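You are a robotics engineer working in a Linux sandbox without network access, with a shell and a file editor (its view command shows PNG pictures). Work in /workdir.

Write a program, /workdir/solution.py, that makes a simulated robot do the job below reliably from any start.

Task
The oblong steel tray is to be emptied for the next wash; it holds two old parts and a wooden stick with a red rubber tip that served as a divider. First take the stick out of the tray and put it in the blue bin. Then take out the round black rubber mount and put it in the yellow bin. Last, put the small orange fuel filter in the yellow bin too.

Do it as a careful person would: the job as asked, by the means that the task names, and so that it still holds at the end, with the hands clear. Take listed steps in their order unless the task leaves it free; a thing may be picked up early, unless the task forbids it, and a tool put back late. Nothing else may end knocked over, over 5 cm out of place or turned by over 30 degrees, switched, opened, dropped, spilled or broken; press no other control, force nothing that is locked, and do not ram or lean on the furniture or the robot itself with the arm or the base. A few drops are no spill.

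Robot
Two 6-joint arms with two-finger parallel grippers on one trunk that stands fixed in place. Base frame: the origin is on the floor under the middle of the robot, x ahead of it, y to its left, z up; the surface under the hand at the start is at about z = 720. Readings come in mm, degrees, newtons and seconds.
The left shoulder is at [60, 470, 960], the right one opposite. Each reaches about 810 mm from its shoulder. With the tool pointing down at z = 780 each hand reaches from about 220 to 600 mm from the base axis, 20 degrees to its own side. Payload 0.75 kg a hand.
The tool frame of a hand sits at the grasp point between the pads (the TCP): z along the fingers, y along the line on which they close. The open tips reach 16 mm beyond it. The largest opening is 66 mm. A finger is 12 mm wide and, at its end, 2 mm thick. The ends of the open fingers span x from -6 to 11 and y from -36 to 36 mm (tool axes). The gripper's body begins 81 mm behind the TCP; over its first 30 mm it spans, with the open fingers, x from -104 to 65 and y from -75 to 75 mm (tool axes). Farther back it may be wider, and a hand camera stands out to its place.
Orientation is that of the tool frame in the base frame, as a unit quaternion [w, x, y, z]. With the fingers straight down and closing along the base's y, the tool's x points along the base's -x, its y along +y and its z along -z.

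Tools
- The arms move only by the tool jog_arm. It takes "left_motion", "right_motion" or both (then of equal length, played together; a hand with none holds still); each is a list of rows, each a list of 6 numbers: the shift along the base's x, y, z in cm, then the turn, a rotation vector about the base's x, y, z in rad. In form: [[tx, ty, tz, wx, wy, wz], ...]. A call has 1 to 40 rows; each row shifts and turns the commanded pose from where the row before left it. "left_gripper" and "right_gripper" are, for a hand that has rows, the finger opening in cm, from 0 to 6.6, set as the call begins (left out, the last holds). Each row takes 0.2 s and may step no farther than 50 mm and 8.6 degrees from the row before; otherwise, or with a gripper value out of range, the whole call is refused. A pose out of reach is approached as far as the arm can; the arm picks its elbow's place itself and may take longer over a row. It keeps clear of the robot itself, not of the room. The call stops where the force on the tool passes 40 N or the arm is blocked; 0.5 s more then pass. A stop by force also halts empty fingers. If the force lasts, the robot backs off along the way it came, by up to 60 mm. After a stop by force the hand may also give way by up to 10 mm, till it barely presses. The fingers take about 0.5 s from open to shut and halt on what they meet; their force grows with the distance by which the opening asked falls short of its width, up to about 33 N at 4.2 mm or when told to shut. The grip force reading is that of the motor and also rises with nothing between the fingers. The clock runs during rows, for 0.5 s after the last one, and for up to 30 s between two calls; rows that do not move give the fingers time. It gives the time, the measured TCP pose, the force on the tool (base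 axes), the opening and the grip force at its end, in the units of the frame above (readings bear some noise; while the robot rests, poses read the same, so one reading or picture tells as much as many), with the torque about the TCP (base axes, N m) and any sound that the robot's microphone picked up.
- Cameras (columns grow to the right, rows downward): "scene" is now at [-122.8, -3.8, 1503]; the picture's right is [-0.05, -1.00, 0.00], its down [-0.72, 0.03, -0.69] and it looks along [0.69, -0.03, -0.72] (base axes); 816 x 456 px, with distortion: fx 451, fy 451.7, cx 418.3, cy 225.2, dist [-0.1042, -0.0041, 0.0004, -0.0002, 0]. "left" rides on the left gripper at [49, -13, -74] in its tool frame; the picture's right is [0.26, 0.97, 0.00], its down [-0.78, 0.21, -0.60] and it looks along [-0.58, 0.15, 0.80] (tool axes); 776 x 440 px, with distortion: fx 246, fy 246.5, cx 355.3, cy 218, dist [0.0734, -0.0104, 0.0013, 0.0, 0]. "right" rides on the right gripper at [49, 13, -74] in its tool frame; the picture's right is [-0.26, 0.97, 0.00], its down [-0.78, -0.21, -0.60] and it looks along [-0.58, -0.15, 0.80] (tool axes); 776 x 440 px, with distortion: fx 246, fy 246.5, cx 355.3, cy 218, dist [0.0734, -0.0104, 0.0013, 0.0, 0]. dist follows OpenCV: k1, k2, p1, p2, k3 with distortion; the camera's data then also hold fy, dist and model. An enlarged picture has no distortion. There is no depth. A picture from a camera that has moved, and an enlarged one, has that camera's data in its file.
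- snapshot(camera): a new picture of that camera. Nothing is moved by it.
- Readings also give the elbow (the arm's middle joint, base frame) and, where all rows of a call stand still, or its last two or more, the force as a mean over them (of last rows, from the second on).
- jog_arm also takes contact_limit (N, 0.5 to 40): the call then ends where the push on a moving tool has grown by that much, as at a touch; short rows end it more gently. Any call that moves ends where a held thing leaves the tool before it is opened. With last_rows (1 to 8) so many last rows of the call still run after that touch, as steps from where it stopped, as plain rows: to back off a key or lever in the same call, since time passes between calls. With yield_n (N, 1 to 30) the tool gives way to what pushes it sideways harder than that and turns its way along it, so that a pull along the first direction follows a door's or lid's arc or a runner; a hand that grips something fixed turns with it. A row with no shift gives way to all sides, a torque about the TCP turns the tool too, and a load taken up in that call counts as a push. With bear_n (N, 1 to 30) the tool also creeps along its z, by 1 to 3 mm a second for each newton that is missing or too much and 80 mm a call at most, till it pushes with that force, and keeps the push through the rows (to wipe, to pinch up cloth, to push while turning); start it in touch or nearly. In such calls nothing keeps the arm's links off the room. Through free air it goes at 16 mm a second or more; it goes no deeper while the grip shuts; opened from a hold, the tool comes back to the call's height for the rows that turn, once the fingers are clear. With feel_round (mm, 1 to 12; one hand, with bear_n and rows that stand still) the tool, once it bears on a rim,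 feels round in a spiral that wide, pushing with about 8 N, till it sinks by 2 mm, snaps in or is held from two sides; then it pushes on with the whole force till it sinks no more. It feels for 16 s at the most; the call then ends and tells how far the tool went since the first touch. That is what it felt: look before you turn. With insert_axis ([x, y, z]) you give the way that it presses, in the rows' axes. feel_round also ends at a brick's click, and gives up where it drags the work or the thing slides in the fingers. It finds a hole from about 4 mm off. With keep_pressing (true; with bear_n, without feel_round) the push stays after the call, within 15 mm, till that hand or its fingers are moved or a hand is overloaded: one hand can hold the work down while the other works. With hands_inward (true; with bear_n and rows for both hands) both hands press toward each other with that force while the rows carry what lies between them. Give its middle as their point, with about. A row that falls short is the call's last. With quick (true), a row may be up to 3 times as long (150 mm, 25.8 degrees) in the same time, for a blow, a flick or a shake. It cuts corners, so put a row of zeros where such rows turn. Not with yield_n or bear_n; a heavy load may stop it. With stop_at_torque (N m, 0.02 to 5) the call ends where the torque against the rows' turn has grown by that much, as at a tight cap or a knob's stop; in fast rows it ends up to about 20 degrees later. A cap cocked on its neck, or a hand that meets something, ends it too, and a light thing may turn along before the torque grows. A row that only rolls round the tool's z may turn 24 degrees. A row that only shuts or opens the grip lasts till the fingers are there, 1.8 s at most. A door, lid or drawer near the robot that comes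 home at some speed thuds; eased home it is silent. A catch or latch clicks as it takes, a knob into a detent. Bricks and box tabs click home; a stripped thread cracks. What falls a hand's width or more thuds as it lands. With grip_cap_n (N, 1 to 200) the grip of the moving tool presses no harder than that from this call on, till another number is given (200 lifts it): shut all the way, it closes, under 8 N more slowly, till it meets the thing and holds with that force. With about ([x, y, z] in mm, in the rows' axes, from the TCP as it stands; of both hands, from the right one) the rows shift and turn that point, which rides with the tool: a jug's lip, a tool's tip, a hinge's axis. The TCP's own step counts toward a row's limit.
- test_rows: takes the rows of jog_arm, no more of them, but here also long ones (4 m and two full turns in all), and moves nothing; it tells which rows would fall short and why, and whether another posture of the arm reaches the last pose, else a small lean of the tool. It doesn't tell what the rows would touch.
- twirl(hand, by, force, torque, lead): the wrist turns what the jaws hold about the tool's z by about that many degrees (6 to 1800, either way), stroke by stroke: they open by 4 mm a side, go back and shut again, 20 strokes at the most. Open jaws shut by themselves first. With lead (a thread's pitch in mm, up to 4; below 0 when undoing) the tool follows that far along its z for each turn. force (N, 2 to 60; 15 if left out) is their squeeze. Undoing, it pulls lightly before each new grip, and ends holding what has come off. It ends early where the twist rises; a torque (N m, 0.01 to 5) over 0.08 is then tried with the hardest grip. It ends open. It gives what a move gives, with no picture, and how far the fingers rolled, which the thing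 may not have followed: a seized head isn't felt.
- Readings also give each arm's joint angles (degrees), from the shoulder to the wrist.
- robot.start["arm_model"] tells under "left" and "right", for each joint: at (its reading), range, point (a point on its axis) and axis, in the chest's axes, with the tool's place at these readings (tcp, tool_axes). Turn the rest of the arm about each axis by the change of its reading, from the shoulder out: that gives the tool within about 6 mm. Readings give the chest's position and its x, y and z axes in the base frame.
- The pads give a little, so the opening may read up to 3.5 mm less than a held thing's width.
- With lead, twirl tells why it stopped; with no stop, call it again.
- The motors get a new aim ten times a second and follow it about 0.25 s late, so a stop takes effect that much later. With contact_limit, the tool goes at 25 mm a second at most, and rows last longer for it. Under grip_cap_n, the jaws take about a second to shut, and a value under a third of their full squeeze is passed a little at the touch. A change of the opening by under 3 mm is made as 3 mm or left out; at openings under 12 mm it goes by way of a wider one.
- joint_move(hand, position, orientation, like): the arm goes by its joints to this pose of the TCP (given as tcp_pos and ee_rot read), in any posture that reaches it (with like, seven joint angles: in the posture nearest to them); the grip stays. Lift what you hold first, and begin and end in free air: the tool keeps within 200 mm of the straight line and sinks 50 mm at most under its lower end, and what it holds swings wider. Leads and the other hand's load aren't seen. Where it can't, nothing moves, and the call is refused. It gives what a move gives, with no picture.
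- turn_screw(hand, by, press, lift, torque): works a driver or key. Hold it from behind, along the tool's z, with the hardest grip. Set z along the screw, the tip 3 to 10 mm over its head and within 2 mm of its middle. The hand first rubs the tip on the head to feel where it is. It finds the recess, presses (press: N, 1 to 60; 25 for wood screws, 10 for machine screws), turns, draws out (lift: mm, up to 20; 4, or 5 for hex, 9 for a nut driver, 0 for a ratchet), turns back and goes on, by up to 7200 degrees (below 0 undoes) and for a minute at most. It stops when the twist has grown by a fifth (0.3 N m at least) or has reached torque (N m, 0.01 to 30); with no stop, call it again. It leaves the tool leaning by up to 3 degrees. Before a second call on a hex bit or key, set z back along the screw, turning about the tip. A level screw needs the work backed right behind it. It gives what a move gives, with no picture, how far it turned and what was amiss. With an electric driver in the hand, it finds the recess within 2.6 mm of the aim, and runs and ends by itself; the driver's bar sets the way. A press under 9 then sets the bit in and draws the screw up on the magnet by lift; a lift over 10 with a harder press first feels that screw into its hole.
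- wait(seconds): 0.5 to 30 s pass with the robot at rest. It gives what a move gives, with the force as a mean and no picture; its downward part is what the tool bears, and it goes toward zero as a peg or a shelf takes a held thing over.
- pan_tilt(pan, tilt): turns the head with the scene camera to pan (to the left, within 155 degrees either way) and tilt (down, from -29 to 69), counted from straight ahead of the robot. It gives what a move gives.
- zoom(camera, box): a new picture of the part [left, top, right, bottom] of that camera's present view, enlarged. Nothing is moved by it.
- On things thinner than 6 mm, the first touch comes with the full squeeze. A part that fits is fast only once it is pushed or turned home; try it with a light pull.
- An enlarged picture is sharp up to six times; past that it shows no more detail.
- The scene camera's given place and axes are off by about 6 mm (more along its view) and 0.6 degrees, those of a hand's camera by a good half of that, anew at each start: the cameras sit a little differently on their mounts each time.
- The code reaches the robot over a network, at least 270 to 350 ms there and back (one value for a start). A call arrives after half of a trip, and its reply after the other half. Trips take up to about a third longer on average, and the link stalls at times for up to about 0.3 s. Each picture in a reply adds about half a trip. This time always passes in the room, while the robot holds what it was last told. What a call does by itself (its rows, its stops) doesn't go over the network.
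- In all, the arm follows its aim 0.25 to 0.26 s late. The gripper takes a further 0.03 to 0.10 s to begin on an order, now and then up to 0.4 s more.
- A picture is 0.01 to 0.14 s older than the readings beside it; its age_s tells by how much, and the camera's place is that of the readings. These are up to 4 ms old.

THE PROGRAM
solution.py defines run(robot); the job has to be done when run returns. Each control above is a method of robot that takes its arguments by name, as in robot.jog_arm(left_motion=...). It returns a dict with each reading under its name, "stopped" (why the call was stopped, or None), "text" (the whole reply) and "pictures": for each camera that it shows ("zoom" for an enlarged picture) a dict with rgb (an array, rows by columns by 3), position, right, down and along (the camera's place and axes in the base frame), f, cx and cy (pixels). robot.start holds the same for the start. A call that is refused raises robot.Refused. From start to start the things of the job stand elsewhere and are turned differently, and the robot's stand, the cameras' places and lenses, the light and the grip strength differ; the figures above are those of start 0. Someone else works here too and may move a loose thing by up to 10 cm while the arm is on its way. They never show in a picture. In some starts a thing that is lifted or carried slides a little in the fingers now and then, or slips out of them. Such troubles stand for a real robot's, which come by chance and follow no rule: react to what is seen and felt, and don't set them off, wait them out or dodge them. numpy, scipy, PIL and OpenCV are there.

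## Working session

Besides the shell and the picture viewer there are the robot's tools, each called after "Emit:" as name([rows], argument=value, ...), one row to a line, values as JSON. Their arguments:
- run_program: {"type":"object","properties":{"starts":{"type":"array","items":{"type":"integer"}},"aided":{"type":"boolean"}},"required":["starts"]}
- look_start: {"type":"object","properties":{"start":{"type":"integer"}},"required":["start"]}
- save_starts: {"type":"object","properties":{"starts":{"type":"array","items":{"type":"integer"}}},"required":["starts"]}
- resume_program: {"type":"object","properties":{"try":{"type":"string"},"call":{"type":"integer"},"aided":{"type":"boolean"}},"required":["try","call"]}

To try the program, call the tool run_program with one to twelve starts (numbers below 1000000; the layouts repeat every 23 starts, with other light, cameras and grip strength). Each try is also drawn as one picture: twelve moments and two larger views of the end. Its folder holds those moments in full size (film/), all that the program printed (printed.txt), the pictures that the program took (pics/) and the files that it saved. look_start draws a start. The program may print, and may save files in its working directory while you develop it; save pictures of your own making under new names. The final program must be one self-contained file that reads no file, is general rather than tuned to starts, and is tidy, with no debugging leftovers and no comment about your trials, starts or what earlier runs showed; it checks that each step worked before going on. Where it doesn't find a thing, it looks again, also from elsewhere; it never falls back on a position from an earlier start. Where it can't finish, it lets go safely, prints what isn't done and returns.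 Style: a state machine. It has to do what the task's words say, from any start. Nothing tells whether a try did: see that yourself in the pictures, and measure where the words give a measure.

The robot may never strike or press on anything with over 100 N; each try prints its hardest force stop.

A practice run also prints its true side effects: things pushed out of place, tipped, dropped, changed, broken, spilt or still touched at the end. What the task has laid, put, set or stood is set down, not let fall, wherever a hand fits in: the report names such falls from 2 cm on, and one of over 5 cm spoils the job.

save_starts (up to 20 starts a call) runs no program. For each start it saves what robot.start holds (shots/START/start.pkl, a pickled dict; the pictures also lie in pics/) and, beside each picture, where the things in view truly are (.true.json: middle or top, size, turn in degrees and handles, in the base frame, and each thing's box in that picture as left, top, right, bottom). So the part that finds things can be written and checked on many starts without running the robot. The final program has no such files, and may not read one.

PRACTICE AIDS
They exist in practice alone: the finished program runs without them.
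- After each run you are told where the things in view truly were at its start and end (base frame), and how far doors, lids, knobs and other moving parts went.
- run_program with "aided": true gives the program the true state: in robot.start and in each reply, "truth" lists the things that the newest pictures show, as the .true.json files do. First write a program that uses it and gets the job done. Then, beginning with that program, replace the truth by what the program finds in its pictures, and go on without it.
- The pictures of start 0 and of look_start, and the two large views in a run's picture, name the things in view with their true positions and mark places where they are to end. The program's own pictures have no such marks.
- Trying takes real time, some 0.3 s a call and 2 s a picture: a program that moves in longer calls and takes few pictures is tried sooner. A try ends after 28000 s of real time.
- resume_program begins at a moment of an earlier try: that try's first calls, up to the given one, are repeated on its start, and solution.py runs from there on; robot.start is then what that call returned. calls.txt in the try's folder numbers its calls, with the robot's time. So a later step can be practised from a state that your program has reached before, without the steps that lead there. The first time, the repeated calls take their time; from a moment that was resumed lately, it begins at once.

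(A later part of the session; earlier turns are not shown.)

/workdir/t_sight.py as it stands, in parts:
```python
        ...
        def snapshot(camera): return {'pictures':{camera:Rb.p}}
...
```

View /workdir/v/m.png

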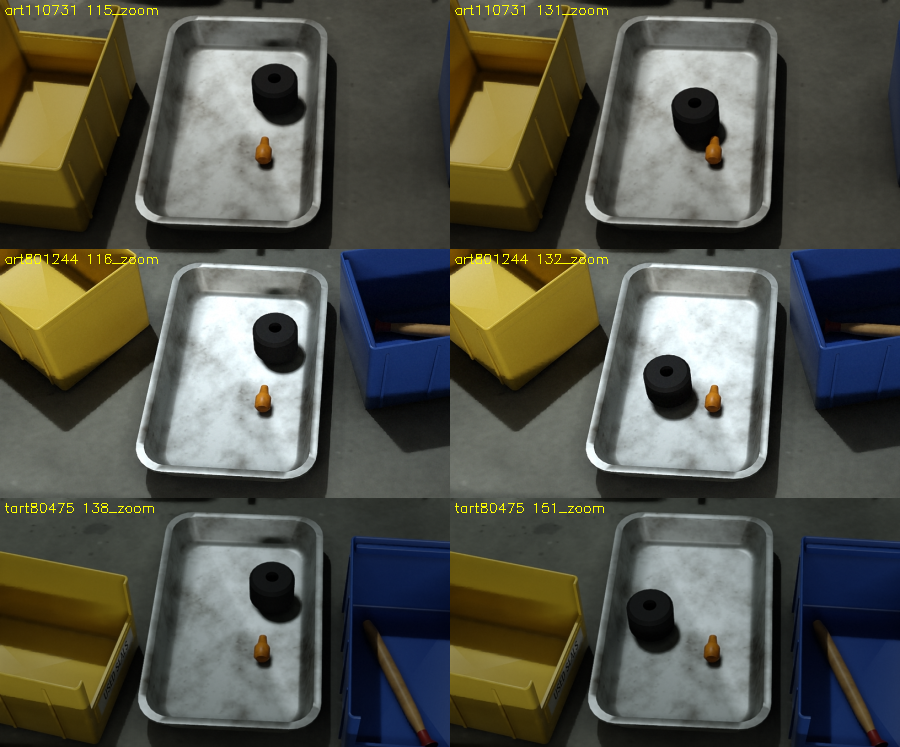

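Emit:
run_program(starts=[378135,22073,328986,617522,423587,276756,589327,242879,110728,211470,933709,933004])

```text
start 378135: the program ran to its end; ended at 367 s after 176 calls; force stops 0; side effects: none; picture: runs/020_start378135/film.png
truly, at the start (base frame, mm): lapping stick middle [467.0, 134.0, 733.0], turned -90.0 degrees; parts bin middle [417.0, -137.0, 782.0], turned -125.0 degrees; rubber engine mount middle [471.0, 71.0, 744.0], turned -90.0 degrees; parts bin middle [329.0, 391.0, 782.0], turned 56.0 degrees; orange fuel filter middle [387.0, 79.0, 733.0], turned -90.0 degrees; steel wash tray middle [420.0, 110.0, 741.0], turned -90.0 degrees; small rag middle [748.0, -153.0, 898.0], its own corners [[687.0, -123.0, 891.0], [709.0, -197.0, 877.0], [809.0, -184.0, 909.0], [790.0, -105.0, 901.0]], 79% lying open; narrow oily rag middle [767.0, -54.0, 901.0], its own corners [[691.0, -65.0, 887.0], [762.0, -131.0, 896.0], [837.0, -47.0, 921.0], [763.0, 19.0, 916.0]], 76% lying open
truly, at the end (base frame, mm): lapping stick middle [479.0, -126.0, 733.0], turned -111.0 degrees; parts bin middle [472.0, -134.0, 783.0], turned -125.0 degrees; rubber engine mount middle [314.0, 366.0, 744.0], turned -134.0 degrees; parts bin middle [329.0, 391.0, 782.0], turned 56.0 degrees; orange fuel filter middle [387.0, 386.0, 734.0], turned -47.0 degrees
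lower: the blue bin has been moved
The stick is in the blue bin.
The rubber mount is in the yellow bin.
The fuel filter is in the yellow bin.
Done: the stick is in the blue bin, the mount and the filter are in the yellow bin.

start 22073: the program ran to its end; ended at 450 s after 208 calls; force stops 0; side effects: none; picture: runs/020_start22073/film.png
truly, at the start (base frame, mm): lapping stick middle [467.0, 134.0, 733.0], turned -90.0 degrees; parts bin middle [483.0, -136.0, 782.0], turned 15.0 degrees; rubber engine mount middle [471.0, 71.0, 744.0], turned -90.0 degrees; parts bin middle [514.0, 370.0, 782.0], turned 143.0 degrees; orange fuel filter middle [387.0, 79.0, 733.0], turned -90.0 degrees; steel wash tray middle [420.0, 110.0, 741.0], turned -90.0 degrees
truly, at the end (base frame, mm): lapping stick middle [499.0, -145.0, 733.0], turned 177.0 degrees; parts bin middle [483.0, -136.0, 783.0], turned 15.0 degrees; rubber engine mount middle [535.0, 367.0, 744.0], turned -82.0 degrees; parts bin middle [515.0, 370.0, 782.0], turned 143.0 degrees; orange fuel filter middle [532.0, 430.0, 734.0], turned 34.0 degrees
truly, parts that move: scooter wheel turns from 0 (shut) to 360 (open) degrees: 0 at the start, 0 to 0 on the way, 0 at the end
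lower: the stick does not get down into the blue bin
The stick is in the blue bin.
align: the hand does not see the rubber mount
The rubber mount is in the yellow bin.
The fuel filter is in the yellow bin.
Done: the stick is in the blue bin, the mount and the filter are in the yellow bin.

start 328986: the program ran to its end; ended at 359 s after 170 calls; force stops 0; side effects: none; picture: runs/020_start328986/film.png
truly, at the start (base frame, mm): lapping stick middle [467.0, 84.0, 733.0], turned -90.0 degrees; parts bin middle [400.0, -274.0, 782.0], turned 18.0 degrees; rubber engine mount middle [471.0, 21.0, 744.0], turned -90.0 degrees; parts bin middle [470.0, 336.0, 782.0], turned 108.0 degrees; orange fuel filter middle [387.0, 29.0, 733.0], turned -90.0 degrees; steel wash tray middle [420.0, 60.0, 741.0], turned -90.0 degrees; T-handle scraper middle [782.0, 99.0, 914.0], turned 177.0 degrees; narrow oily rag middle [767.0, -104.0, 901.0], its own corners [[691.0, -115.0, 887.0], [762.0, -181.0, 896.0], [837.0, -97.0, 921.0], [763.0, -31.0, 916.0]], 76% lying open; small rag middle [748.0, -203.0, 898.0], its own corners [[687.0, -173.0, 891.0], [709.0, -247.0, 877.0], [809.0, -234.0, 909.0], [790.0, -155.0, 901.0]], 79% lying open
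truly, at the end (base frame, mm): lapping stick middle [411.0, -272.0, 733.0], turned -1.0 degrees; parts bin middle [401.0, -274.0, 783.0], turned 18.0 degrees; rubber engine mount middle [481.0, 306.0, 744.0], turned -73.0 degrees; parts bin middle [470.0, 336.0, 782.0], turned 108.0 degrees; orange fuel filter middle [462.0, 363.0, 734.0], turned 13.0 degrees
The stick is in the blue bin.
The rubber mount is in the yellow bin.
The fuel filter is in the yellow bin.
Done: the stick is in the blue bin, the mount and the filter are in the yellow bin.

start 617522: the program ran to its end; ended at 422 s after 195 calls; force stops 0; side effects: none; picture: runs/020_start617522/film.png
truly, at the start (base frame, mm): lapping stick middle [417.0, 134.0, 733.0], turned -90.0 degrees; parts bin middle [405.0, -139.0, 782.0], turned -18.0 degrees; rubber engine mount middle [421.0, 71.0, 744.0], turned -90.0 degrees; parts bin middle [320.0, 449.0, 782.0], turned -92.0 degrees; orange fuel filter middle [337.0, 79.0, 733.0], turned -90.0 degrees; steel wash tray middle [370.0, 110.0, 741.0], turned -90.0 degrees; T-handle scraper middle [732.0, 149.0, 914.0], turned 177.0 degrees; cylinder head middle [750.0, 283.0, 960.0], turned -90.0 degrees; cream-handled pick middle [735.0, 123.0, 913.0], turned -6.0 degrees; narrow oily rag middle [717.0, -54.0, 901.0], its own corners [[641.0, -65.0, 887.0], [712.0, -131.0, 896.0], [787.0, -47.0, 921.0], [713.0, 19.0, 916.0]], 76% lying open
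truly, at the end (base frame, mm): lapping stick middle [422.0, -149.0, 733.0], turned -36.0 degrees; parts bin middle [405.0, -139.0, 783.0], turned -18.0 degrees; rubber engine mount middle [315.0, 469.0, 744.0], turned 27.0 degrees; parts bin middle [320.0, 449.0, 782.0], turned -92.0 degrees; orange fuel filter middle [248.0, 419.0, 733.0], turned 166.0 degrees
lower: the stick does not get down into the blue bin
The stick is in the blue bin.
align: the hand does not see the rubber mount
The rubber mount is in the yellow bin.
The fuel filter is in the yellow bin.
Done: the stick is in the blue bin, the mount and the filter are in the yellow bin.

start 423587: the program ran to its end; ended at 370 s after 169 calls; force stops 0; side effects: none; picture: runs/020_start423587/film.png
truly, at the start (base frame, mm): lapping stick middle [517.0, 84.0, 733.0], turned -90.0 degrees; parts bin middle [377.0, -191.0, 782.0], turned -120.0 degrees; rubber engine mount middle [521.0, 21.0, 744.0], turned -90.0 degrees; parts bin middle [390.0, 324.0, 782.0], turned -104.0 degrees; orange fuel filter middle [437.0, 29.0, 733.0], turned -90.0 degrees; steel wash tray middle [470.0, 60.0, 741.0], turned -90.0 degrees
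truly, at the end (base frame, mm): lapping stick middle [369.0, -219.0, 733.0], turned 71.0 degrees; parts bin middle [377.0, -191.0, 783.0], turned -120.0 degrees; rubber engine mount middle [377.0, 296.0, 744.0], turned -129.0 degrees; parts bin middle [390.0, 324.0, 782.0], turned -104.0 degrees; orange fuel filter middle [342.0, 368.0, 733.0], turned -6.0 degrees
The stick is in the blue bin.
The rubber mount is in the yellow bin.
The fuel filter is in the yellow bin.
Done: the stick is in the blue bin, the mount and the filter are in the yellow bin.

start 276756: the program ran to its end; ended at 385 s after 175 calls; force stops 0; side effects: none; picture: runs/020_start276756/film.png
truly, at the start (base frame, mm): lapping stick middle [517.0, 134.0, 733.0], turned -90.0 degrees; parts bin middle [356.0, -149.0, 782.0], turned 77.0 degrees; rubber engine mount middle [521.0, 71.0, 744.0], turned -90.0 degrees; parts bin middle [382.0, 392.0, 782.0], turned 117.0 degrees; orange fuel filter middle [437.0, 79.0, 733.0], turned -90.0 degrees; steel wash tray middle [470.0, 110.0, 741.0], turned -90.0 degrees; T-handle scraper middle [832.0, 149.0, 914.0], turned 177.0 degrees
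truly, at the end (base frame, mm): lapping stick middle [376.0, -135.0, 733.0], turned -121.0 degrees; parts bin middle [356.0, -149.0, 783.0], turned 77.0 degrees; rubber engine mount middle [393.0, 367.0, 744.0], turned -69.0 degrees; parts bin middle [382.0, 392.0, 782.0], turned 117.0 degrees; orange fuel filter middle [418.0, 435.0, 734.0], turned 20.0 degrees
The stick is in the blue bin.
The rubber mount is in the yellow bin.
The fuel filter is in the yellow bin.
Done: the stick is in the blue bin, the mount and the filter are in the yellow bin.

start 589327: the program ran to its end; ended at 388 s after 178 calls; force stops 0; side effects: none; picture: runs/020_start589327/film.png
truly, at the start (base frame, mm): lapping stick middle [467.0, 84.0, 733.0], turned -90.0 degrees; parts bin middle [350.0, -139.0, 782.0], turned -92.0 degrees; rubber engine mount middle [471.0, 21.0, 744.0], turned -90.0 degrees; parts bin middle [346.0, 303.0, 782.0], turned -11.0 degrees; orange fuel filter middle [387.0, 29.0, 733.0], turned -90.0 degrees; steel wash tray middle [420.0, 60.0, 741.0], turned -90.0 degrees; T-handle scraper middle [782.0, 99.0, 914.0], turned 177.0 degrees
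truly, at the end (base frame, mm): lapping stick middle [352.0, -123.0, 733.0], turned -72.0 degrees; parts bin middle [350.0, -139.0, 783.0], turned -92.0 degrees; rubber engine mount middle [372.0, 301.0, 744.0], turned -25.0 degrees; parts bin middle [347.0, 303.0, 782.0], turned -11.0 degrees; orange fuel filter middle [304.0, 249.0, 734.0], turned 83.0 degrees
approach: the stick is no longer where it was
The stick is in the blue bin.
The rubber mount is in the yellow bin.
The fuel filter is in the yellow bin.
Done: the stick is in the blue bin, the mount and the filter are in the yellow bin.

start 242879: the program ran to its end; ended at 382 s after 171 calls; force stops 0; side effects: none; picture: runs/020_start242879/film.png
truly, at the start (base frame, mm): lapping stick middle [417.0, 84.0, 733.0], turned -90.0 degrees; parts bin middle [418.0, -227.0, 782.0], turned 141.0 degrees; rubber engine mount middle [421.0, 21.0, 744.0], turned -90.0 degrees; parts bin middle [319.0, 371.0, 782.0], turned -1.0 degrees; orange fuel filter middle [337.0, 29.0, 733.0], turned -90.0 degrees; steel wash tray middle [370.0, 60.0, 741.0], turned -90.0 degrees; small rag middle [698.0, -203.0, 898.0], its own corners [[637.0, -173.0, 891.0], [659.0, -247.0, 877.0], [759.0, -234.0, 909.0], [740.0, -155.0, 901.0]], 79% lying open; narrow oily rag middle [717.0, -104.0, 901.0], its own corners [[641.0, -115.0, 887.0], [712.0, -181.0, 896.0], [787.0, -97.0, 921.0], [713.0, -31.0, 916.0]], 76% lying open; T-handle scraper middle [732.0, 99.0, 914.0], turned 177.0 degrees; cream-handled pick middle [735.0, 73.0, 913.0], turned -6.0 degrees
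truly, at the end (base frame, mm): lapping stick middle [445.0, -238.0, 733.0], turned -56.0 degrees; parts bin middle [418.0, -227.0, 783.0], turned 141.0 degrees; rubber engine mount middle [342.0, 372.0, 744.0], turned -23.0 degrees; parts bin middle [320.0, 370.0, 782.0], turned -1.0 degrees; orange fuel filter middle [299.0, 320.0, 734.0], turned 92.0 degrees
The stick is in the blue bin.
The rubber mount is in the yellow bin.
The fuel filter is in the yellow bin.
Done: the stick is in the blue bin, the mount and the filter are in the yellow bin.

start 110728: the program ran to its end; ended at 381 s after 174 calls; force stops 0; side effects: none; picture: runs/020_start110728/film.png
truly, at the start (base frame, mm): lapping stick middle [467.0, 84.0, 733.0], turned -90.0 degrees; parts bin middle [321.0, -268.0, 782.0], turned -164.0 degrees; rubber engine mount middle [471.0, 21.0, 744.0], turned -90.0 degrees; parts bin middle [515.0, 322.0, 782.0], turned 131.0 degrees; orange fuel filter middle [387.0, 29.0, 733.0], turned -90.0 degrees; steel wash tray middle [420.0, 60.0, 741.0], turned -90.0 degrees; T-handle scraper middle [782.0, 99.0, 914.0], turned 177.0 degrees; small rag middle [748.0, -204.0, 898.0], its own corners [[687.0, -173.0, 891.0], [709.0, -247.0, 877.0], [809.0, -234.0, 909.0], [790.0, -155.0, 901.0]], 79% lying open; narrow oily rag middle [767.0, -104.0, 901.0], its own corners [[691.0, -115.0, 887.0], [762.0, -181.0, 896.0], [837.0, -97.0, 921.0], [763.0, -31.0, 916.0]], 76% lying open
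truly, at the end (base frame, mm): lapping stick middle [305.0, -277.0, 733.0], turned 40.0 degrees; parts bin middle [321.0, -268.0, 783.0], turned -164.0 degrees; rubber engine mount middle [533.0, 303.0, 744.0], turned -60.0 degrees; parts bin middle [515.0, 322.0, 782.0], turned 131.0 degrees; orange fuel filter middle [551.0, 374.0, 734.0], turned 24.0 degrees
truly, parts that move: scooter wheel turns from 0 (shut) to 360 (open) degrees: 0 at the start, 0 to 0 on the way, 0 at the end
The stick is in the blue bin.
The rubber mount is in the yellow bin.
The fuel filter is in the yellow bin.
Done: the stick is in the blue bin, the mount and the filter are in the yellow bin.

start 211470: the program ran to its end; ended at 323 s after 147 calls; force stops 0; side effects: none; picture: runs/020_start211470/film.png
truly, at the start (base frame, mm): lapping stick middle [467.0, 34.0, 733.0], turned -90.0 degrees; parts bin middle [396.0, -235.0, 782.0], turned -105.0 degrees; rubber engine mount middle [471.0, -29.0, 744.0], turned -90.0 degrees; parts bin middle [433.0, 290.0, 782.0], turned 70.0 degrees; orange fuel filter middle [387.0, -21.0, 733.0], turned -90.0 degrees; steel wash tray middle [420.0, 10.0, 741.0], turned -90.0 degrees; T-handle scraper middle [782.0, 49.0, 914.0], turned 177.0 degrees
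truly, at the end (base frame, mm): lapping stick middle [389.0, -219.0, 733.0], turned -89.0 degrees; parts bin middle [396.0, -235.0, 783.0], turned -105.0 degrees; rubber engine mount middle [444.0, 256.0, 744.0], turned -160.0 degrees; parts bin middle [433.0, 290.0, 782.0], turned 70.0 degrees; orange fuel filter middle [492.0, 299.0, 734.0], turned -32.0 degrees; hammer middle [329.0, 726.0, 738.0], turned 113.0 degrees
The stick is in the blue bin.
align: the rubber mount is no longer where it was
The rubber mount is in the yellow bin.
The fuel filter is in the yellow bin.
Done: the stick is in the blue bin, the mount and the filter are in the yellow bin.

start 933709: the program ran to its end; ended at 376 s after 177 calls; force stops 0; side effects: none; picture: runs/020_start933709/film.png
truly, at the start (base frame, mm): lapping stick middle [517.0, 134.0, 733.0], turned -90.0 degrees; parts bin middle [371.0, -102.0, 782.0], turned -77.0 degrees; rubber engine mount middle [521.0, 71.0, 744.0], turned -90.0 degrees; parts bin middle [548.0, 360.0, 782.0], turned -175.0 degrees; orange fuel filter middle [437.0, 79.0, 733.0], turned -90.0 degrees; steel wash tray middle [470.0, 110.0, 741.0], turned -90.0 degrees
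truly, at the end (base frame, mm): lapping stick middle [363.0, -90.0, 733.0], turned -63.0 degrees; parts bin middle [371.0, -102.0, 783.0], turned -76.0 degrees; rubber engine mount middle [568.0, 360.0, 744.0], turned -15.0 degrees; parts bin middle [548.0, 360.0, 782.0], turned -175.0 degrees; orange fuel filter middle [577.0, 419.0, 733.0], turned -80.0 degrees
truly, parts that move: scooter wheel turns from 0 (shut) to 360 (open) degrees: 0 at the start, 0 to 0 on the way, 0 at the end
The stick is in the blue bin.
The rubber mount is in the yellow bin.
The fuel filter is in the yellow bin.
Done: the stick is in the blue bin, the mount and the filter are in the yellow bin.

start 933004: the program ran to its end; ended at 397 s after 184 calls; force stops 0; side effects: none; picture: runs/020_start933004/film.png
truly, at the start (base frame, mm): lapping stick middle [517.0, 134.0, 733.0], turned -90.0 degrees; parts bin middle [476.0, -246.0, 782.0], turned 2.0 degrees; rubber engine mount middle [521.0, 71.0, 744.0], turned -90.0 degrees; parts bin middle [443.0, 330.0, 782.0], turned 85.0 degrees; orange fuel filter middle [437.0, 79.0, 733.0], turned -90.0 degrees; steel wash tray middle [470.0, 110.0, 741.0], turned -90.0 degrees; T-handle scraper middle [832.0, 149.0, 914.0], turned 177.0 degrees
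truly, at the end (base frame, mm): lapping stick middle [505.0, -262.0, 733.0], turned -16.0 degrees; parts bin middle [476.0, -246.0, 783.0], turned 2.0 degrees; rubber engine mount middle [445.0, 300.0, 744.0], turned -116.0 degrees; parts bin middle [443.0, 330.0, 782.0], turned 85.0 degrees; orange fuel filter middle [493.0, 359.0, 733.0], turned -11.0 degrees
The stick is in the blue bin.
The rubber mount is in the yellow bin.
The fuel filter is in the yellow bin.
Done: the stick is in the blue bin, the mount and the filter are in the yellow bin.
```

```bash
cd /workdir && cat > chk020.py <<'E'
import numpy as np
R={378135:((472,-134,-125),(479,-126),(329,391,56),(314,366),(387,386)),
22073:((483,-136,15),(499,-145),(515,370,143),(535,367),(532,430)),
328986:((401,-274,18),(411,-272),(470,336,108),(481,306),(462,363)),
617522:((405,-139,-18),(422,-149),(320,449,-92),(315,469),(248,419)),
423587:((377,-191,-120),(369,-219),(390,324,-104),(377,296),(342,368)),
276756:((356,-149,77),(376,-135),(382,392,117),(393,367),(418,435)),
589327:((350,-139,-92),(352,-123),(347,303,-11),(372,301),(304,249)),
242879:((418,-227,141),(445,-238),(320,370,-1),(342,372),(299,320)),
110728:((321,-268,-164),(305,-277),(515,322,131),(533,303),(551,374)),
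211470:((396,-235,-105),(389,-219),(433,290,70),(444,256),(492,299)),
933709:((371,-102,-76),(363,-90),(548,360,-175),(568,360),(577,419)),
933004:((476,-246,2),(505,-262),(443,330,85),(445,300),(493,359))}
def loc(b,p):
    a=np.radians(b[2]); d=np.subtract(p[:2],b[:2]); return np.array([d[0]*np.cos(a)+d[1]*np.sin(a),-d[0]*np.sin(a)+d[1]*np.cos(a)]).round()
for k,(b,s,y,m,f) in R.items():
    L=[loc(b,s),loc(y,m),loc(y,f)]
    print(k,L,all((abs(l)<[71,113]).all() for l in L))
E
python chk020.py; cp solution.py final_v2.py; cat dev.py; cat harness.py
```

```text
378135 [array([-11.,   1.]), array([-29.,  -2.]), array([ 28., -51.])] True
22073 [array([ 13., -13.]), array([-18., -10.]), array([ 23., -58.])] True
328986 [array([10., -1.]), array([-32.,  -1.]), array([28., -1.])] True
617522 [array([19., -4.]), array([-20.,  -6.]), array([ 32., -71.])] True
423587 [array([28.,  7.]), array([30., -6.]), array([-31., -57.])] True
276756 [array([ 18., -16.]), array([-27.,   2.]), array([ 22., -52.])] True
589327 [array([-16.,   1.]), array([25.,  3.]), array([-32., -61.])] True
242879 [array([-28.,  -8.]), array([22.,  2.]), array([-20., -50.])] True
110728 [array([18.,  4.]), array([-26.,  -1.]), array([ 16., -61.])] True
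211470 [array([-14., -11.]), array([-28., -22.]), array([ 29., -52.])] True
933709 [array([-14.,  -5.]), array([-20.,   2.]), array([-34., -56.])] True
933004 [array([ 28., -17.]), array([-30.,  -5.]), array([ 33., -47.])] True
import sys
sys.path.insert(0, '/workdir')
for m in ('main', 'harness'): sys.modules.pop(m, None)
from harness import run
import sys, os, time, pickle, traceback
sys.path.insert(0, '/workdir')
import numpy as np, cv2
import main as M
np.set_printoptions(precision=1, suppress=True, linewidth=200)
class Rec:
    def __init__(s, robot): s.__dict__.update(robot=robot, start=robot.start, Refused=robot.Refused, t=0., truth={}, now={}, offset=None, n=0, calls=[])
    def __getattr__(s, name):
        f = getattr(s.robot, name)
        def g(**k):
            r = f(**k); s.n += 1; s.t = r.get('time_s', s.t)
            s.calls.append((name, k, {a: b for a, b in r.items() if a != 'pictures'}))
            if r.get('stopped') or 'short by' in r['text'] or 'sound' in r['text'].lower(): say('   !!', name, r.get('stopped'), [l for l in r['text'].split('\n') if 'short' in l or 'sound' in l.lower() or 'heard' in l])
            for t in r.get('truth') or []:
                n = t['name'].split()[-1]
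                if n == 'bin': n = 'yellow' if t['centre'][1] > 100 else 'blue'
                if n in ('stick', 'mount', 'filter', 'tray', 'yellow', 'blue'):
                    o = s.truth.get(n); s.now[n] = t
                    if o and np.linalg.norm(np.subtract(o['centre'], t['centre'])) > 2.5: say('     truth', n, t['centre'], 'yaw', t['yaw'], 'tilt', t['tilt'])
                    if not o or np.linalg.norm(np.subtract(o['centre'], t['centre'])) > 2.5: s.truth[n] = t
            return r
        return g
def say(*a): print(f'{R.t:6.1f} #{R.n}', *a, file=LOG, flush=True)
def dots(im, v, P, col):
    for u in v.project(P.reshape(-1, 3)):
        if np.isfinite(u[0]) and abs(u).max() < 3000: cv2.circle(im, tuple(np.round(u).astype(int)), 1, col, -1)
def ang(Rm):
    return f"yaw {np.degrees(np.arctan2(-Rm[1,0],-Rm[0,0])):.0f} lean {np.degrees(np.arccos(min(1,-Rm[2,2]))):.0f}"
def after(cls, name, fn):
    old = getattr(cls, name)
    def new(self, *a, **k):
        r = old(self, *a, **k); fn(self, r, *a, **k); return r
    new.__name__ = name; setattr(cls, name, new)
def run(robot, tweak=None):
    global R, LOG
    R = Rec(robot); LOG = open('log.txt', 'w'); os.makedirs('ov', exist_ok=True); cur = {'state': '', 'views': [], 'seq': []}
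    def canvas(v, tag=''):
        if not hasattr(v, 'im'):
            v.im = v.rgb[..., ::-1].copy(); v.tag = f"{R.n:03d}_{cur['state']}_{tag}"; cur['views'].append(v)
            m = np.isnan(v.layers['light']).astype(np.uint8); cv2.drawContours(v.im, cv2.findContours(m, cv2.RETR_LIST, cv2.CHAIN_APPROX_NONE)[0], -1, (255, 128, 0), 1)
        return v.im
    def flush():
        for v in cur['views']: cv2.imwrite(f'ov/{v.tag}.jpg', v.im)
        cur['views'].clear()
    def vfind(b, r, v):
        if cur['state'] == 'gauge': return say('   gauge %.2f' % r[0], v.eye)
        if R.offset is None and 'tray' in R.now and cur['state'] == 'survey': R.offset = np.r_[r[1][:2] - R.now['tray']['centre'][:2], 0]
        dots(canvas(v, 'scene'), v, b.outline(b.frame(r[1]), v.eye)[0], (0, 0, 255))
        say('   find', b.name, '%.2f' % r[0], np.r_[r[1][:2], np.degrees(M.wrap(r[1][2]))], '' if b.pose is None else 'old %.2f' % b.rate(v, b.pose[None])[0])
    def tfind(t, r, v, *a, **k):
        dots(canvas(v, 'zoom'), v, t.outline(r[1][None], r[2][None], v.eye)[0], (0, 255, 0)); say('   spot', t.name, '%.2f' % r[0], r[1], r[2])
        DATA.append(dict(n=R.n, state=cur['state'], thing=t.name, fit=r, region=a[0], truth={k: dict(x) for k, x in R.truth.items()}, eye=v.eye, axes=v.axes, lens=v.lens, dist=v.dist, cast=v.cast,
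                         png=cv2.imencode('.png', v.rgb)[1], mask=np.packbits(np.isnan(v.layers['light'])), vessels=[b.pose for b in cur['job'].vessels]))
    def look(a, v, V):
        im = canvas(v, a.side)
        for b in V: dots(im, v, b.outline(b.frame(), v.eye)[0], (0, 0, 255))
        if a.load:
            dots(im, v, M.carried(a.held(), *a.pose), (255, 0, 255)); t = R.now.get(a.load[0].name.split()[-1])
            if t and R.offset is not None:
                ax = a.pose[1] @ a.load[2]; e = (np.array(t['centre']) + R.offset - a.pose[0]) @ a.pose[1] - a.load[1]
                say('   held', a.load[0].name.split()[-1], 'err', e, 'tilt %.0f vs %d' % (np.degrees(np.arccos(ax[2])), t['tilt']))
        say('   look', a.side, 'shift', a.shift, 'skew', np.degrees(M.turn_vector(a.skew)), 'lens', a.LENS_SHIFTS[a.lens_marks.argmax()])
    def stroke(a, e, p, Rm, *x): say('    >', a.side[0], p.round().astype(int), 'err', a.pose[0] - p, 'rot %.1f' % np.degrees(np.linalg.norm(M.turn_vector(a.pose[1] @ Rm.T))), ang(Rm), 'w %.1f' % a.opening)
    DATA = []; M.print = lambda *a: say('PRINT', *a); after(M.View, '__init__', lambda v, r, p, cast: setattr(v, 'cast', cast))
    after(M.Vessel, 'find', vfind); after(M.Thing, 'find', tfind); after(M.Arm, 'look', look); after(M.Arm, 'stroke', stroke)
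    after(M.Arm, 'set_fingers', lambda a, r, w: say('    fingers', a.side[0], '%.0f -> %.1f' % (w, a.opening), a.pose[0]))
    after(M.Pick, '__init__', lambda p, r, *a: say('   pick', p.arm.side, p.thing.name, 'cost %.1f' % p.cost, p.grip[0], np.degrees(p.settings[:3]), p.settings[3:], 'depth %.1f' % (p.grip.depth + 100 * p.grip.endwise)))
    after(M.Place, '__init__', lambda p, r, *a: say('   place', p.arm.side, p.vessel.name, 'cost %.1f' % p.cost, p.pose[0], p.settings[:2], np.degrees(p.settings[2:5])))
    for name, f in list(vars(M.Job).items()):
        if callable(f) and name in ('gauge', 'survey', 'search', 'choose', 'approach', 'align', 'grasp', 'lift', 'carry', 'lower', 'release', 'verify', 'recover', 'finish', 'give_up', 'scout', 'replan', 'follow_lead'):
            def mk(f, name):
                def g(self):
                    cur['state'] = name; cur['job'] = self; say(name.upper(), self.to_do[0].name if self.to_do else ''); cur['seq'].append(name)
                    try: return f(self)
                    except M.Setback as e: say('   SETBACK', e); raise
                    finally: flush()
                g.__name__ = name; return g
            setattr(M.Job, name, mk(f, name))
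    if tweak: tweak(M, R, say)
    try: M.run(R)
    except Exception: say(traceback.format_exc()); print(traceback.format_exc()[-500:])
    print('t=%.0f picks=%d setbacks=%d left=%d' % (R.t, cur['seq'].count('grasp'), cur['seq'].count('recover'), len(cur['job'].to_do)))
    pickle.dump(R.calls, open('calls.pkl', 'wb')); pickle.dump(DATA, open('spots.pkl', 'wb'))
```

```bash
cd /workdir && for d in 020_start22073 020_start617522 020_start589327; do echo $d; ls runs/$d/pics | grep png | head -30 | tr '\n' ' '; echo; done
```

```text
020_start22073
000_left.png 000_right.png 000_scene.png 005_scene.png 006_scene.png 007_zoom.png 012_left.png 015_left.png 017_left.png 030_left.png 033_left.png 060_scene.png 061_zoom.png 066_right.png 069_right.png 071_right.png 089_scene.png 090_right.png 092_scene.png 093_right.png 095_scene.png 096_right.png 106_scene.png 107_right.png 109_scene.png 110_right.png 112_scene.png 113_right.png 134_right.png 138_scene.png 
020_start617522
000_left.png 000_right.png 000_scene.png 005_scene.png 006_scene.png 007_zoom.png 012_left.png 015_left.png 017_left.png 030_left.png 033_left.png 057_scene.png 058_zoom.png 062_right.png 065_right.png 067_right.png 081_scene.png 082_right.png 084_scene.png 085_right.png 087_scene.png 088_right.png 098_scene.png 099_right.png 101_scene.png 102_right.png 104_scene.png 105_right.png 124_right.png 127_scene.png 
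020_start589327
000_left.png 000_right.png 000_scene.png 005_scene.png 006_scene.png 007_zoom.png 012_left.png 015_left.png 017_left.png 029_left.png 032_left.png 056_scene.png 057_zoom.png 062_right.png 068_scene.png 069_zoom.png 073_right.png 075_right.png 078_right.png 080_right.png 091_scene.png 092_right.png 094_scene.png 095_right.png 097_scene.png 098_right.png 120_right.png 122_scene.png 123_zoom.png 127_left.png 
```

```bash
cd /workdir && cp dev.py solution.py
```

```text
(no output)
```

Emit:
run_program(starts=[22073,617522,80475,21,589327], aided=true)

```text
start 22073: the program ran to its end; ended at 377 s after 176 calls; force stops 0; side effects: none; picture: runs/021_start22073/film.png
truly, at the start (base frame, mm): lapping stick middle [467.0, 134.0, 733.0], turned -90.0 degrees; parts bin middle [483.0, -136.0, 782.0], turned 15.0 degrees; rubber engine mount middle [471.0, 71.0, 744.0], turned -90.0 degrees; parts bin middle [514.0, 370.0, 782.0], turned 143.0 degrees; orange fuel filter middle [387.0, 79.0, 733.0], turned -90.0 degrees; steel wash tray middle [420.0, 110.0, 741.0], turned -90.0 degrees
truly, at the end (base frame, mm): lapping stick middle [481.0, -143.0, 733.0], turned 176.0 degrees; parts bin middle [483.0, -136.0, 783.0], turned 15.0 degrees; rubber engine mount middle [539.0, 360.0, 744.0], turned -52.0 degrees; parts bin middle [515.0, 370.0, 782.0], turned 143.0 degrees; orange fuel filter middle [528.0, 435.0, 734.0], turned 39.0 degrees
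truly, parts that move: scooter wheel turns from 0 (shut) to 360 (open) degrees: 0 at the start, 0 to 0 on the way, 0 at the end
t=377 picks=4 setbacks=0 left=0

start 617522: the program ran to its end; ended at 418 s after 199 calls; force stops 1, the hardest at 40 N; side effects: none; picture: runs/021_start617522/film.png
truly, at the start (base frame, mm): lapping stick middle [417.0, 134.0, 733.0], turned -90.0 degrees; parts bin middle [405.0, -139.0, 782.0], turned -18.0 degrees; rubber engine mount middle [421.0, 71.0, 744.0], turned -90.0 degrees; parts bin middle [320.0, 449.0, 782.0], turned -92.0 degrees; orange fuel filter middle [337.0, 79.0, 733.0], turned -90.0 degrees; steel wash tray middle [370.0, 110.0, 741.0], turned -90.0 degrees; T-handle scraper middle [732.0, 149.0, 914.0], turned 177.0 degrees; cylinder head middle [750.0, 283.0, 960.0], turned -90.0 degrees; cream-handled pick middle [735.0, 123.0, 913.0], turned -6.0 degrees; narrow oily rag middle [717.0, -54.0, 901.0], its own corners [[641.0, -65.0, 887.0], [712.0, -131.0, 896.0], [787.0, -47.0, 921.0], [713.0, 19.0, 916.0]], 76% lying open
truly, at the end (base frame, mm): lapping stick middle [419.0, -141.0, 733.0], turned -37.0 degrees; parts bin middle [405.0, -139.0, 783.0], turned -18.0 degrees; rubber engine mount middle [321.0, 465.0, 744.0], turned 1.0 degrees; parts bin middle [321.0, 445.0, 783.0], turned -92.0 degrees; orange fuel filter middle [326.0, 403.0, 734.0], turned -180.0 degrees
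t=418 picks=4 setbacks=2 left=0

start 80475: the program ran to its end; ended at 356 s after 172 calls; force stops 0; side effects: none; picture: runs/021_start80475/film.png
truly, at the start (base frame, mm): lapping stick middle [467.0, 84.0, 733.0], turned -90.0 degrees; parts bin middle [350.0, -139.0, 782.0], turned -92.0 degrees; rubber engine mount middle [471.0, 21.0, 744.0], turned -90.0 degrees; parts bin middle [346.0, 303.0, 782.0], turned -11.0 degrees; orange fuel filter middle [387.0, 29.0, 733.0], turned -90.0 degrees; steel wash tray middle [420.0, 60.0, 741.0], turned -90.0 degrees; small rag middle [748.0, -203.0, 898.0], its own corners [[687.0, -173.0, 891.0], [709.0, -247.0, 877.0], [809.0, -234.0, 909.0], [790.0, -155.0, 901.0]], 79% lying open; T-handle scraper middle [782.0, 99.0, 914.0], turned 177.0 degrees; narrow oily rag middle [767.0, -104.0, 901.0], its own corners [[691.0, -115.0, 887.0], [762.0, -181.0, 896.0], [837.0, -97.0, 921.0], [763.0, -31.0, 916.0]], 76% lying open
truly, at the end (base frame, mm): lapping stick middle [341.0, -130.0, 733.0], turned -79.0 degrees; parts bin middle [350.0, -139.0, 783.0], turned -92.0 degrees; rubber engine mount middle [371.0, 275.0, 744.0], turned -24.0 degrees; parts bin middle [346.0, 303.0, 782.0], turned -11.0 degrees; orange fuel filter middle [309.0, 272.0, 734.0], turned 86.0 degrees
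t=356 picks=4 setbacks=0 left=0

start 21: the program ran to its end; ended at 361 s after 177 calls; force stops 0; side effects: none; picture: runs/021_start21/film.png
truly, at the start (base frame, mm): lapping stick middle [467.0, 84.0, 733.0], turned -90.0 degrees; parts bin middle [350.0, -139.0, 782.0], turned -92.0 degrees; rubber engine mount middle [471.0, 21.0, 744.0], turned -90.0 degrees; parts bin middle [346.0, 303.0, 782.0], turned -11.0 degrees; orange fuel filter middle [387.0, 29.0, 733.0], turned -90.0 degrees; steel wash tray middle [420.0, 60.0, 741.0], turned -90.0 degrees; T-handle scraper middle [782.0, 99.0, 914.0], turned 177.0 degrees; small rag middle [748.0, -204.0, 898.0], its own corners [[687.0, -173.0, 891.0], [709.0, -247.0, 877.0], [809.0, -234.0, 909.0], [790.0, -155.0, 901.0]], 79% lying open; narrow oily rag middle [767.0, -104.0, 901.0], its own corners [[691.0, -115.0, 887.0], [762.0, -181.0, 896.0], [837.0, -97.0, 921.0], [763.0, -31.0, 916.0]], 76% lying open
truly, at the end (base frame, mm): lapping stick middle [365.0, -131.0, 733.0], turned -79.0 degrees; parts bin middle [350.0, -139.0, 783.0], turned -92.0 degrees; rubber engine mount middle [381.0, 302.0, 744.0], turned -29.0 degrees; parts bin middle [347.0, 302.0, 782.0], turned -11.0 degrees; orange fuel filter middle [357.0, 238.0, 733.0], turned -102.0 degrees
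t=360 picks=4 setbacks=0 left=0

start 589327: the program ran to its end; ended at 366 s after 176 calls; force stops 0; side effects: none; picture: runs/021_start589327/film.png
truly, at the start (base frame, mm): lapping stick middle [467.0, 84.0, 733.0], turned -90.0 degrees; parts bin middle [350.0, -139.0, 782.0], turned -92.0 degrees; rubber engine mount middle [471.0, 21.0, 744.0], turned -90.0 degrees; parts bin middle [346.0, 303.0, 782.0], turned -11.0 degrees; orange fuel filter middle [387.0, 29.0, 733.0], turned -90.0 degrees; steel wash tray middle [420.0, 60.0, 741.0], turned -90.0 degrees; T-handle scraper middle [782.0, 99.0, 914.0], turned 177.0 degrees
truly, at the end (base frame, mm): lapping stick middle [349.0, -127.0, 733.0], turned -74.0 degrees; parts bin middle [350.0, -139.0, 783.0], turned -92.0 degrees; rubber engine mount middle [376.0, 279.0, 744.0], turned -24.0 degrees; parts bin middle [347.0, 302.0, 782.0], turned -11.0 degrees; orange fuel filter middle [301.0, 270.0, 733.0], turned 91.0 degrees
t=366 picks=4 setbacks=0 left=0
```

```bash
cd /workdir && cp final_v2.py solution.py; grep -H "SETBACK" runs/021_*/log.txt
```

```text
runs/021_start617522/log.txt: 207.8 #97    SETBACK the rubber mount is no longer where it was
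runs/021_start617522/log.txt: 369.0 #174    SETBACK the left arm stopped in row 3 (left hand): the force on the tool passed its limit at 40 N (the readings are from after the stop); the commanded pose is now the measured one
```

```bash
cd /workdir && awk '$1>=318 && $1<=400' runs/021_start617522/log.txt | cut -c1-190
```

```text
 320.7 #148     > l [322  74 774] err [-0.4  2.8  1.4] rot 0.7 yaw -1 lean 2 w 45.1
 320.7 #149    look left shift [ -9.9 -14.    2.7] skew [ 0.5 -1.9  1.4] lens [-1.  1. -1.]
 320.7 #149    spot fuel filter 1.00 [331.6  72.8 732.5] [1. 0. 0.]
 320.7 #149 GRASP fuel filter
 324.2 #150     > l [324  73 749] err [ 0.4  0.1 -0.3] rot 0.1 yaw 1 lean 2 w 45.1
 325.7 #151     > l [324  73 745] err [-0.7  0.   0. ] rot 0.3 yaw 1 lean 2 w 45.5
 327.3 #152     > l [324  73 741] err [-0.4 -0.8  3.7] rot 0.5 yaw 1 lean 2 w 45.9
 328.7 #153     > l [324  73 742] err [ 0.4 -1.8  3.3] rot 0.6 yaw 1 lean 2 w 45.9
 330.0 #154     > l [325  71 746] err [ 0.8 -0.1 -0.6] rot 0.2 yaw 1 lean 3 w 45.1
 331.8 #155     fingers l 0 -> 17.8 [325.5  70.8 745.6]
 331.8 #155 CARRY fuel filter
 335.3 #156      truth filter [340.0, 77.0, 883.0] yaw -89.0 tilt 90
 335.3 #156     > l [326  71 902] err [ 0.3 -1.9 -7.5] rot 1.0 yaw 1 lean 3 w 17.8
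 335.3 #156    place left yellow bin cost 7.8 [261.3 419.3 746. ] [ 33.8 -61.4] [-6.7 -7.8 -8.1]
 341.1 #157      truth filter [272.0, 430.0, 901.0] yaw 172.0 tilt 87
 341.1 #157     > l [261 419 902] err [ 3.9 -3.  11.9] rot 2.0 yaw -98 lean 11 w 17.8
 342.4 #158      truth filter [267.0, 433.0, 889.0] yaw 171.0 tilt 88
 342.4 #158     > l [261 419 902] err [-1.3  0.1 -0. ] rot 0.4 yaw -98 lean 11 w 17.8
 342.4 #158 LOWER fuel filter
 342.4 #159    find yellow bin 0.77 [316.4 444.7 -90.4] old 0.76
 342.4 #160    held filter err [ 5.7 -5.6 -4.2] tilt 88 vs 88
 342.4 #160    look left shift [ 1.4 -1.4 -2.3] skew [ 4.1 -1.1  0.5] lens [-1.  1. -1.]
 346.8 #161      truth filter [258.0, 421.0, 889.0] yaw 172.0 tilt 85
 346.8 #161     > l [261 419 897] err [ 0.4  1.  -0.3] rot 0.6 yaw -98 lean 11 w 17.8
 348.5 #162      truth filter [255.0, 418.0, 868.0] yaw 172.0 tilt 84
 348.5 #162     > l [261 419 879] err [-2.  -1.4 -3.2] rot 1.0 yaw -98 lean 11 w 17.4
 348.5 #163    find yellow bin 0.72 [317.6 444.6 -91.6] old 0.71
 348.5 #164    held filter err [ 3.3 -3.8 -2.6] tilt 83 vs 84
 348.5 #164    look left shift [ 0.2  1.3 -1.8] skew [ 3.8 -0.8  0.1] lens [-1.  1. -1.]
 354.2 #165      truth filter [257.0, 416.0, 797.0] yaw 172.0 tilt 84
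 354.2 #165     > l [261 419 806] err [-0.6  0.7 -0.4] rot 0.3 yaw -98 lean 11 w 17.4
 354.2 #166    find yellow bin 0.76 [317.8 444.6 -91.5] old 0.73
 354.2 #167    held filter err [ 1.  -4.9 -1. ] tilt 84 vs 84
 354.2 #167    look left shift [ 1.1  2.1 -0.8] skew [ 3.1 -0.6 -0.7] lens [-1.  1. -1.]
 359.3 #168      truth filter [254.0, 414.0, 751.0] yaw 172.0 tilt 84
 359.3 #168     > l [261 419 760] err [-2.9  1.3  1. ] rot 0.4 yaw -98 lean 11 w 17.4
 361.0 #169      truth filter [256.0, 412.0, 748.0] yaw 172.0 tilt 84
 361.0 #169     > l [261 419 758] err [-0.5 -0.1 -0.2] rot 0.2 yaw -98 lean 11 w 17.4
 362.4 #170      truth filter [257.0, 412.0, 744.0] yaw 172.0 tilt 84
 362.4 #170     > l [261 419 754] err [ 0.9  0.2 -0.5] rot 0.4 yaw -98 lean 11 w 17.4
 364.1 #171      truth filter [257.0, 410.0, 740.0] yaw 172.0 tilt 84
 364.1 #171     > l [261 419 750] err [ 0.4 -1.6  0.2] rot 0.3 yaw -98 lean 11 w 17.4
 365.6 #172      truth filter [258.0, 412.0, 737.0] yaw 172.0 tilt 84
 365.6 #172     > l [261 419 747] err [ 0.9  0.3 -0.2] rot 0.6 yaw -98 lean 11 w 17.4
 367.1 #173      truth filter [256.0, 412.0, 735.0] yaw 172.0 tilt 84
 367.1 #173     > l [261 419 743] err [-0.5  0.5  1.1] rot 0.2 yaw -98 lean 11 w 17.4
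 369.0 #174    !! jog_arm stopped in row 3 (left hand): the force on the tool passed its limit at 40 N (the readings are from after the stop); the commanded pose is now the measured one []
 369.0 #174    SETBACK the left arm stopped in row 3 (left hand): the force on the tool passed its limit at 40 N (the readings are from after the stop); the commanded pose is now the measure
 369.0 #174 PRINT lower: the left arm stopped in row 3 (left hand): the force on the tool passed its limit at 40 N (the readings are from after the stop); the commanded pose is now the measu
 369.0 #174 RECOVER fuel filter
 370.4 #175 CARRY fuel filter
 373.9 #176      truth filter [257.0, 418.0, 891.0] yaw 173.0 tilt 89
 373.9 #176     > l [261 420 902] err [-0.6  0.9  0.4] rot 0.5 yaw -97 lean 11 w 17.0
 373.9 #176    place left yellow bin cost 8.1 [322.8 411.2 746.3] [38.9  3. ] [ 1.9  0.1 -3.2]
 376.1 #177      truth filter [322.0, 407.0, 886.0] yaw -180.0 tilt 94
 376.1 #177     > l [323 411 902] err [-0.4  0.9 -6. ] rot 1.5 yaw -90 lean 3 w 17.0
 376.1 #177 LOWER fuel filter
 376.1 #178    find yellow bin 0.84 [318.8 445.3 -90.5] old 0.81
 376.1 #179    held filter err [ 0.2 -4.3 -2.8] tilt 89 vs 94
 376.1 #179    look left shift [ 3.5  2.5 -1. ] skew [ 2.9 -0.9  0.3] lens [-1.  1. -1.]
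 380.7 #180      truth filter [322.0, 404.0, 869.0] yaw 179.0 tilt 93
 380.7 #180     > l [323 411 879] err [ 1.9 -1.3  0.7] rot 0.4 yaw -90 lean 3 w 17.0
 380.7 #181    find yellow bin 0.78 [309.1 443.9 -92.7] old 0.73
 380.7 #182    held filter err [-1.8 -7.  -1.9] tilt 88 vs 93
 380.7 #182    look left shift [ 4.   4.3 -1.1] skew [ 2.5 -1.   0. ] lens [-1.  1. -1.]
 386.6 #183      truth filter [315.0, 402.0, 796.0] yaw 178.0 tilt 96
 386.6 #183     > l [323 411 806] err [-3.4 -0.1  1.7] rot 0.3 yaw -90 lean 3 w 17.0
 386.6 #184    find yellow bin 0.70 [321.7 444.3 -93. ] old 0.70
 386.6 #185    held filter err [-0.1 -4.   1. ] tilt 89 vs 96
 386.6 #185    look left shift [0.8 1.3 0.7] skew [ 2.3 -1.1 -0.4] lens [-1.  1. -1.]
 391.9 #186      truth filter [320.0, 405.0, 746.0] yaw 179.0 tilt 96
 391.9 #186     > l [323 411 760] err [-1.3  1.5 -0.7] rot 0.3 yaw -90 lean 3 w 17.0
 393.6 #187     > l [323 411 756] err [0.2 0.5 2.5] rot 0.4 yaw -90 lean 3 w 17.0
 395.0 #188      truth mount [321.0, 466.0, 744.0] yaw 1.0 tilt 0
 395.0 #188      truth yellow [321.0, 446.0, 783.0] yaw -92.0 tilt 0
 395.0 #188      truth filter [321.0, 402.0, 739.0] yaw 179.0 tilt 96
 395.0 #188     > l [323 411 755] err [ 0.  -0.5 -2.1] rot 0.3 yaw -90 lean 3 w 17.0
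 396.5 #189      truth filter [323.0, 402.0, 736.0] yaw 179.0 tilt 96
 396.5 #189     > l [323 411 750] err [ 1.1 -0.5 -0.5] rot 0.3 yaw -90 lean 3 w 17.0
 397.9 #190      truth filter [322.0, 402.0, 733.0] yaw 178.0 tilt 96
 397.9 #190     > l [323 411 746] err [ 0.9 -0.1  1.6] rot 0.6 yaw -90 lean 3 w 17.0
 399.4 #191     > l [323 411 744] err [ 1.2 -0.1  3.5] rot 0.2 yaw -90 lean 3 w 17.0
```

```bash
cd /workdir && for d in 020_start22073 020_start617522 019_start80475; do echo $d; sed -n 62,96p runs/$d/calls.txt | awk '{printf "%s:%s:%s ", $1,$2,substr($4,1,4)}'; echo; done
cat > solution.py <<'E'
def run(robot):
    r = robot.start
    for side in ('left', 'right'):
        print(side, r[side+'_tcp_pos'], r[side+'_ee_rot'], r[side+'_contact_force'], r[side+'_opening'])
    r = robot.snapshot(camera='right')
    for t in r.get('truth') or []:
        if t['name'].split()[-1] in ('stick', 'bin', 'mount'): print(t['name'], t['centre'], t['yaw'], t['tilt'])
    robot.snapshot(camera='scene')
E
```

```text
020_start22073
62:148.2:jog_ 63:150.1:jog_ 64:154.0:jog_ 65:155.3:jog_ 66:160.9:jog_ 67:162.5:jog_ 68:163.8:jog_ 69:164.2:snap 70:166.0:snap 71:168.5:jog_ 72:169.0:snap 73:170.7:snap 74:174.8:jog_ 75:175.2:snap 76:176.9:snap 77:180.1:jog_ 78:181.6:jog_ 79:183.3:jog_ 80:184.8:jog_ 81:186.1:jog_ 82:187.5:jog_ 83:191.0:jog_ 84:193.1:jog_ 85:193.5:snap 86:195.4:snap 87:198.3:jog_ 88:198.7:snap 89:200.6:snap 90:204.8:jog_ 91:205.1:snap 92:207.0:snap 93:210.2:jog_ 94:211.8:jog_ 95:213.3:jog_ 96:214.7:jog_ 
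020_start617522
62:147.0:jog_ 63:148.2:jog_ 64:148.6:snap 65:150.4:snap 66:153.2:jog_ 67:153.6:snap 68:155.4:snap 69:159.2:jog_ 70:159.6:snap 71:161.2:snap 72:164.4:jog_ 73:166.1:jog_ 74:167.5:jog_ 75:169.0:jog_ 76:170.3:jog_ 77:171.7:jog_ 78:175.2:jog_ 79:177.1:jog_ 80:177.5:snap 81:179.2:snap 82:181.9:jog_ 83:182.3:snap 84:184.1:snap 85:188.3:jog_ 86:188.7:snap 87:190.4:snap 88:193.7:jog_ 89:195.2:jog_ 90:196.6:jog_ 91:198.1:jog_ 92:199.6:jog_ 93:201.0:jog_ 94:202.7:jog_ 95:204.3:jog_ 96:206.0:jog_ 
019_start80475
62:139.1:jog_ 63:140.3:jog_ 64:144.6:jog_ 65:145.8:jog_ 66:146.1:snap 67:147.6:snap 68:150.1:jog_ 69:150.4:snap 70:152.0:snap 71:156.1:jog_ 72:156.4:snap 73:158.1:snap 74:161.2:jog_ 75:162.7:jog_ 76:164.2:jog_ 77:165.8:jog_ 78:167.4:jog_ 79:168.8:jog_ 80:170.2:jog_ 81:171.7:jog_ 82:172.9:jog_ 83:174.3:jog_ 84:177.9:jog_ 85:180.0:jog_ 86:180.3:snap 87:181.9:snap 88:184.5:jog_ 89:184.8:snap 90:186.4:snap 91:190.3:jog_ 92:190.6:snap 93:192.3:snap 94:195.5:jog_ 95:197.0:jog_ 96:198.4:jog_ 
```

Emit:
resume_program(try="020_start22073", call=80, aided=true)

```text
start 22073: the program ran to its end; ended at 186 s after 2 calls; force stops 0; side effects: lapping stick is still touched; lapping stick does not stay where it was left; picture: runs/022_start22073/film.png
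truly, at the start (base frame, mm): lapping stick middle [467.0, 134.0, 733.0], turned -90.0 degrees; parts bin middle [483.0, -136.0, 782.0], turned 15.0 degrees; rubber engine mount middle [471.0, 71.0, 744.0], turned -90.0 degrees; parts bin middle [514.0, 370.0, 782.0], turned 143.0 degrees; orange fuel filter middle [387.0, 79.0, 733.0], turned -90.0 degrees; steel wash tray middle [420.0, 110.0, 741.0], turned -90.0 degrees
truly, at the end (base frame, mm): lapping stick middle [495.0, -141.0, 778.0], turned 173.0 degrees; parts bin middle [483.0, -136.0, 782.0], turned 15.0 degrees; rubber engine mount middle [474.0, 68.0, 744.0], turned -90.0 degrees; parts bin middle [514.0, 370.0, 782.0], turned 143.0 degrees; orange fuel filter middle [389.0, 78.0, 734.0], turned -89.0 degrees; small rag middle [748.0, -153.0, 898.0], its own corners [[687.0, -123.0, 891.0], [709.0, -197.0, 877.0], [809.0, -184.0, 909.0], [790.0, -105.0, 901.0]], 79% lying open; steel wash tray middle [423.0, 106.0, 741.0], turned -90.0 degrees; narrow oily rag middle [767.0, -54.0, 901.0], its own corners [[691.0, -65.0, 887.0], [762.0, -131.0, 896.0], [837.0, -47.0, 921.0], [763.0, 19.0, 916.0]], 76% lying open; engine crankcase middle [844.0, -63.0, 879.0], turned -90.0 degrees; large oily rag middle [880.0, -89.0, 930.0], its own corners [[807.0, -181.0, 897.0], [918.0, -199.0, 896.0], [1003.0, 12.0, 927.0], [786.0, -38.0, 906.0]], 29% lying open; T-handle scraper middle [782.0, 149.0, 914.0], turned 177.0 degrees; cream-handled pick middle [785.0, 123.0, 913.0], turned -6.0 degrees
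left [337.2, 461.1, 1082.5] [0.016, 0.021, 0.999, 0.017] [1.1, -0.4, -0.4] 28.9
right [493.4, -190.3, 800.9] [0.025, -0.673, 0.735, 0.078] [6.1, 2.4, 5.9] 13.7
lapping stick [495.0, -141.0, 778.0] 173.0 82
parts bin [483.0, -136.0, 782.0] 15.0 0
rubber engine mount [474.0, 68.0, 744.0] -90.0 0
parts bin [514.0, 370.0, 782.0] 143.0 0
```

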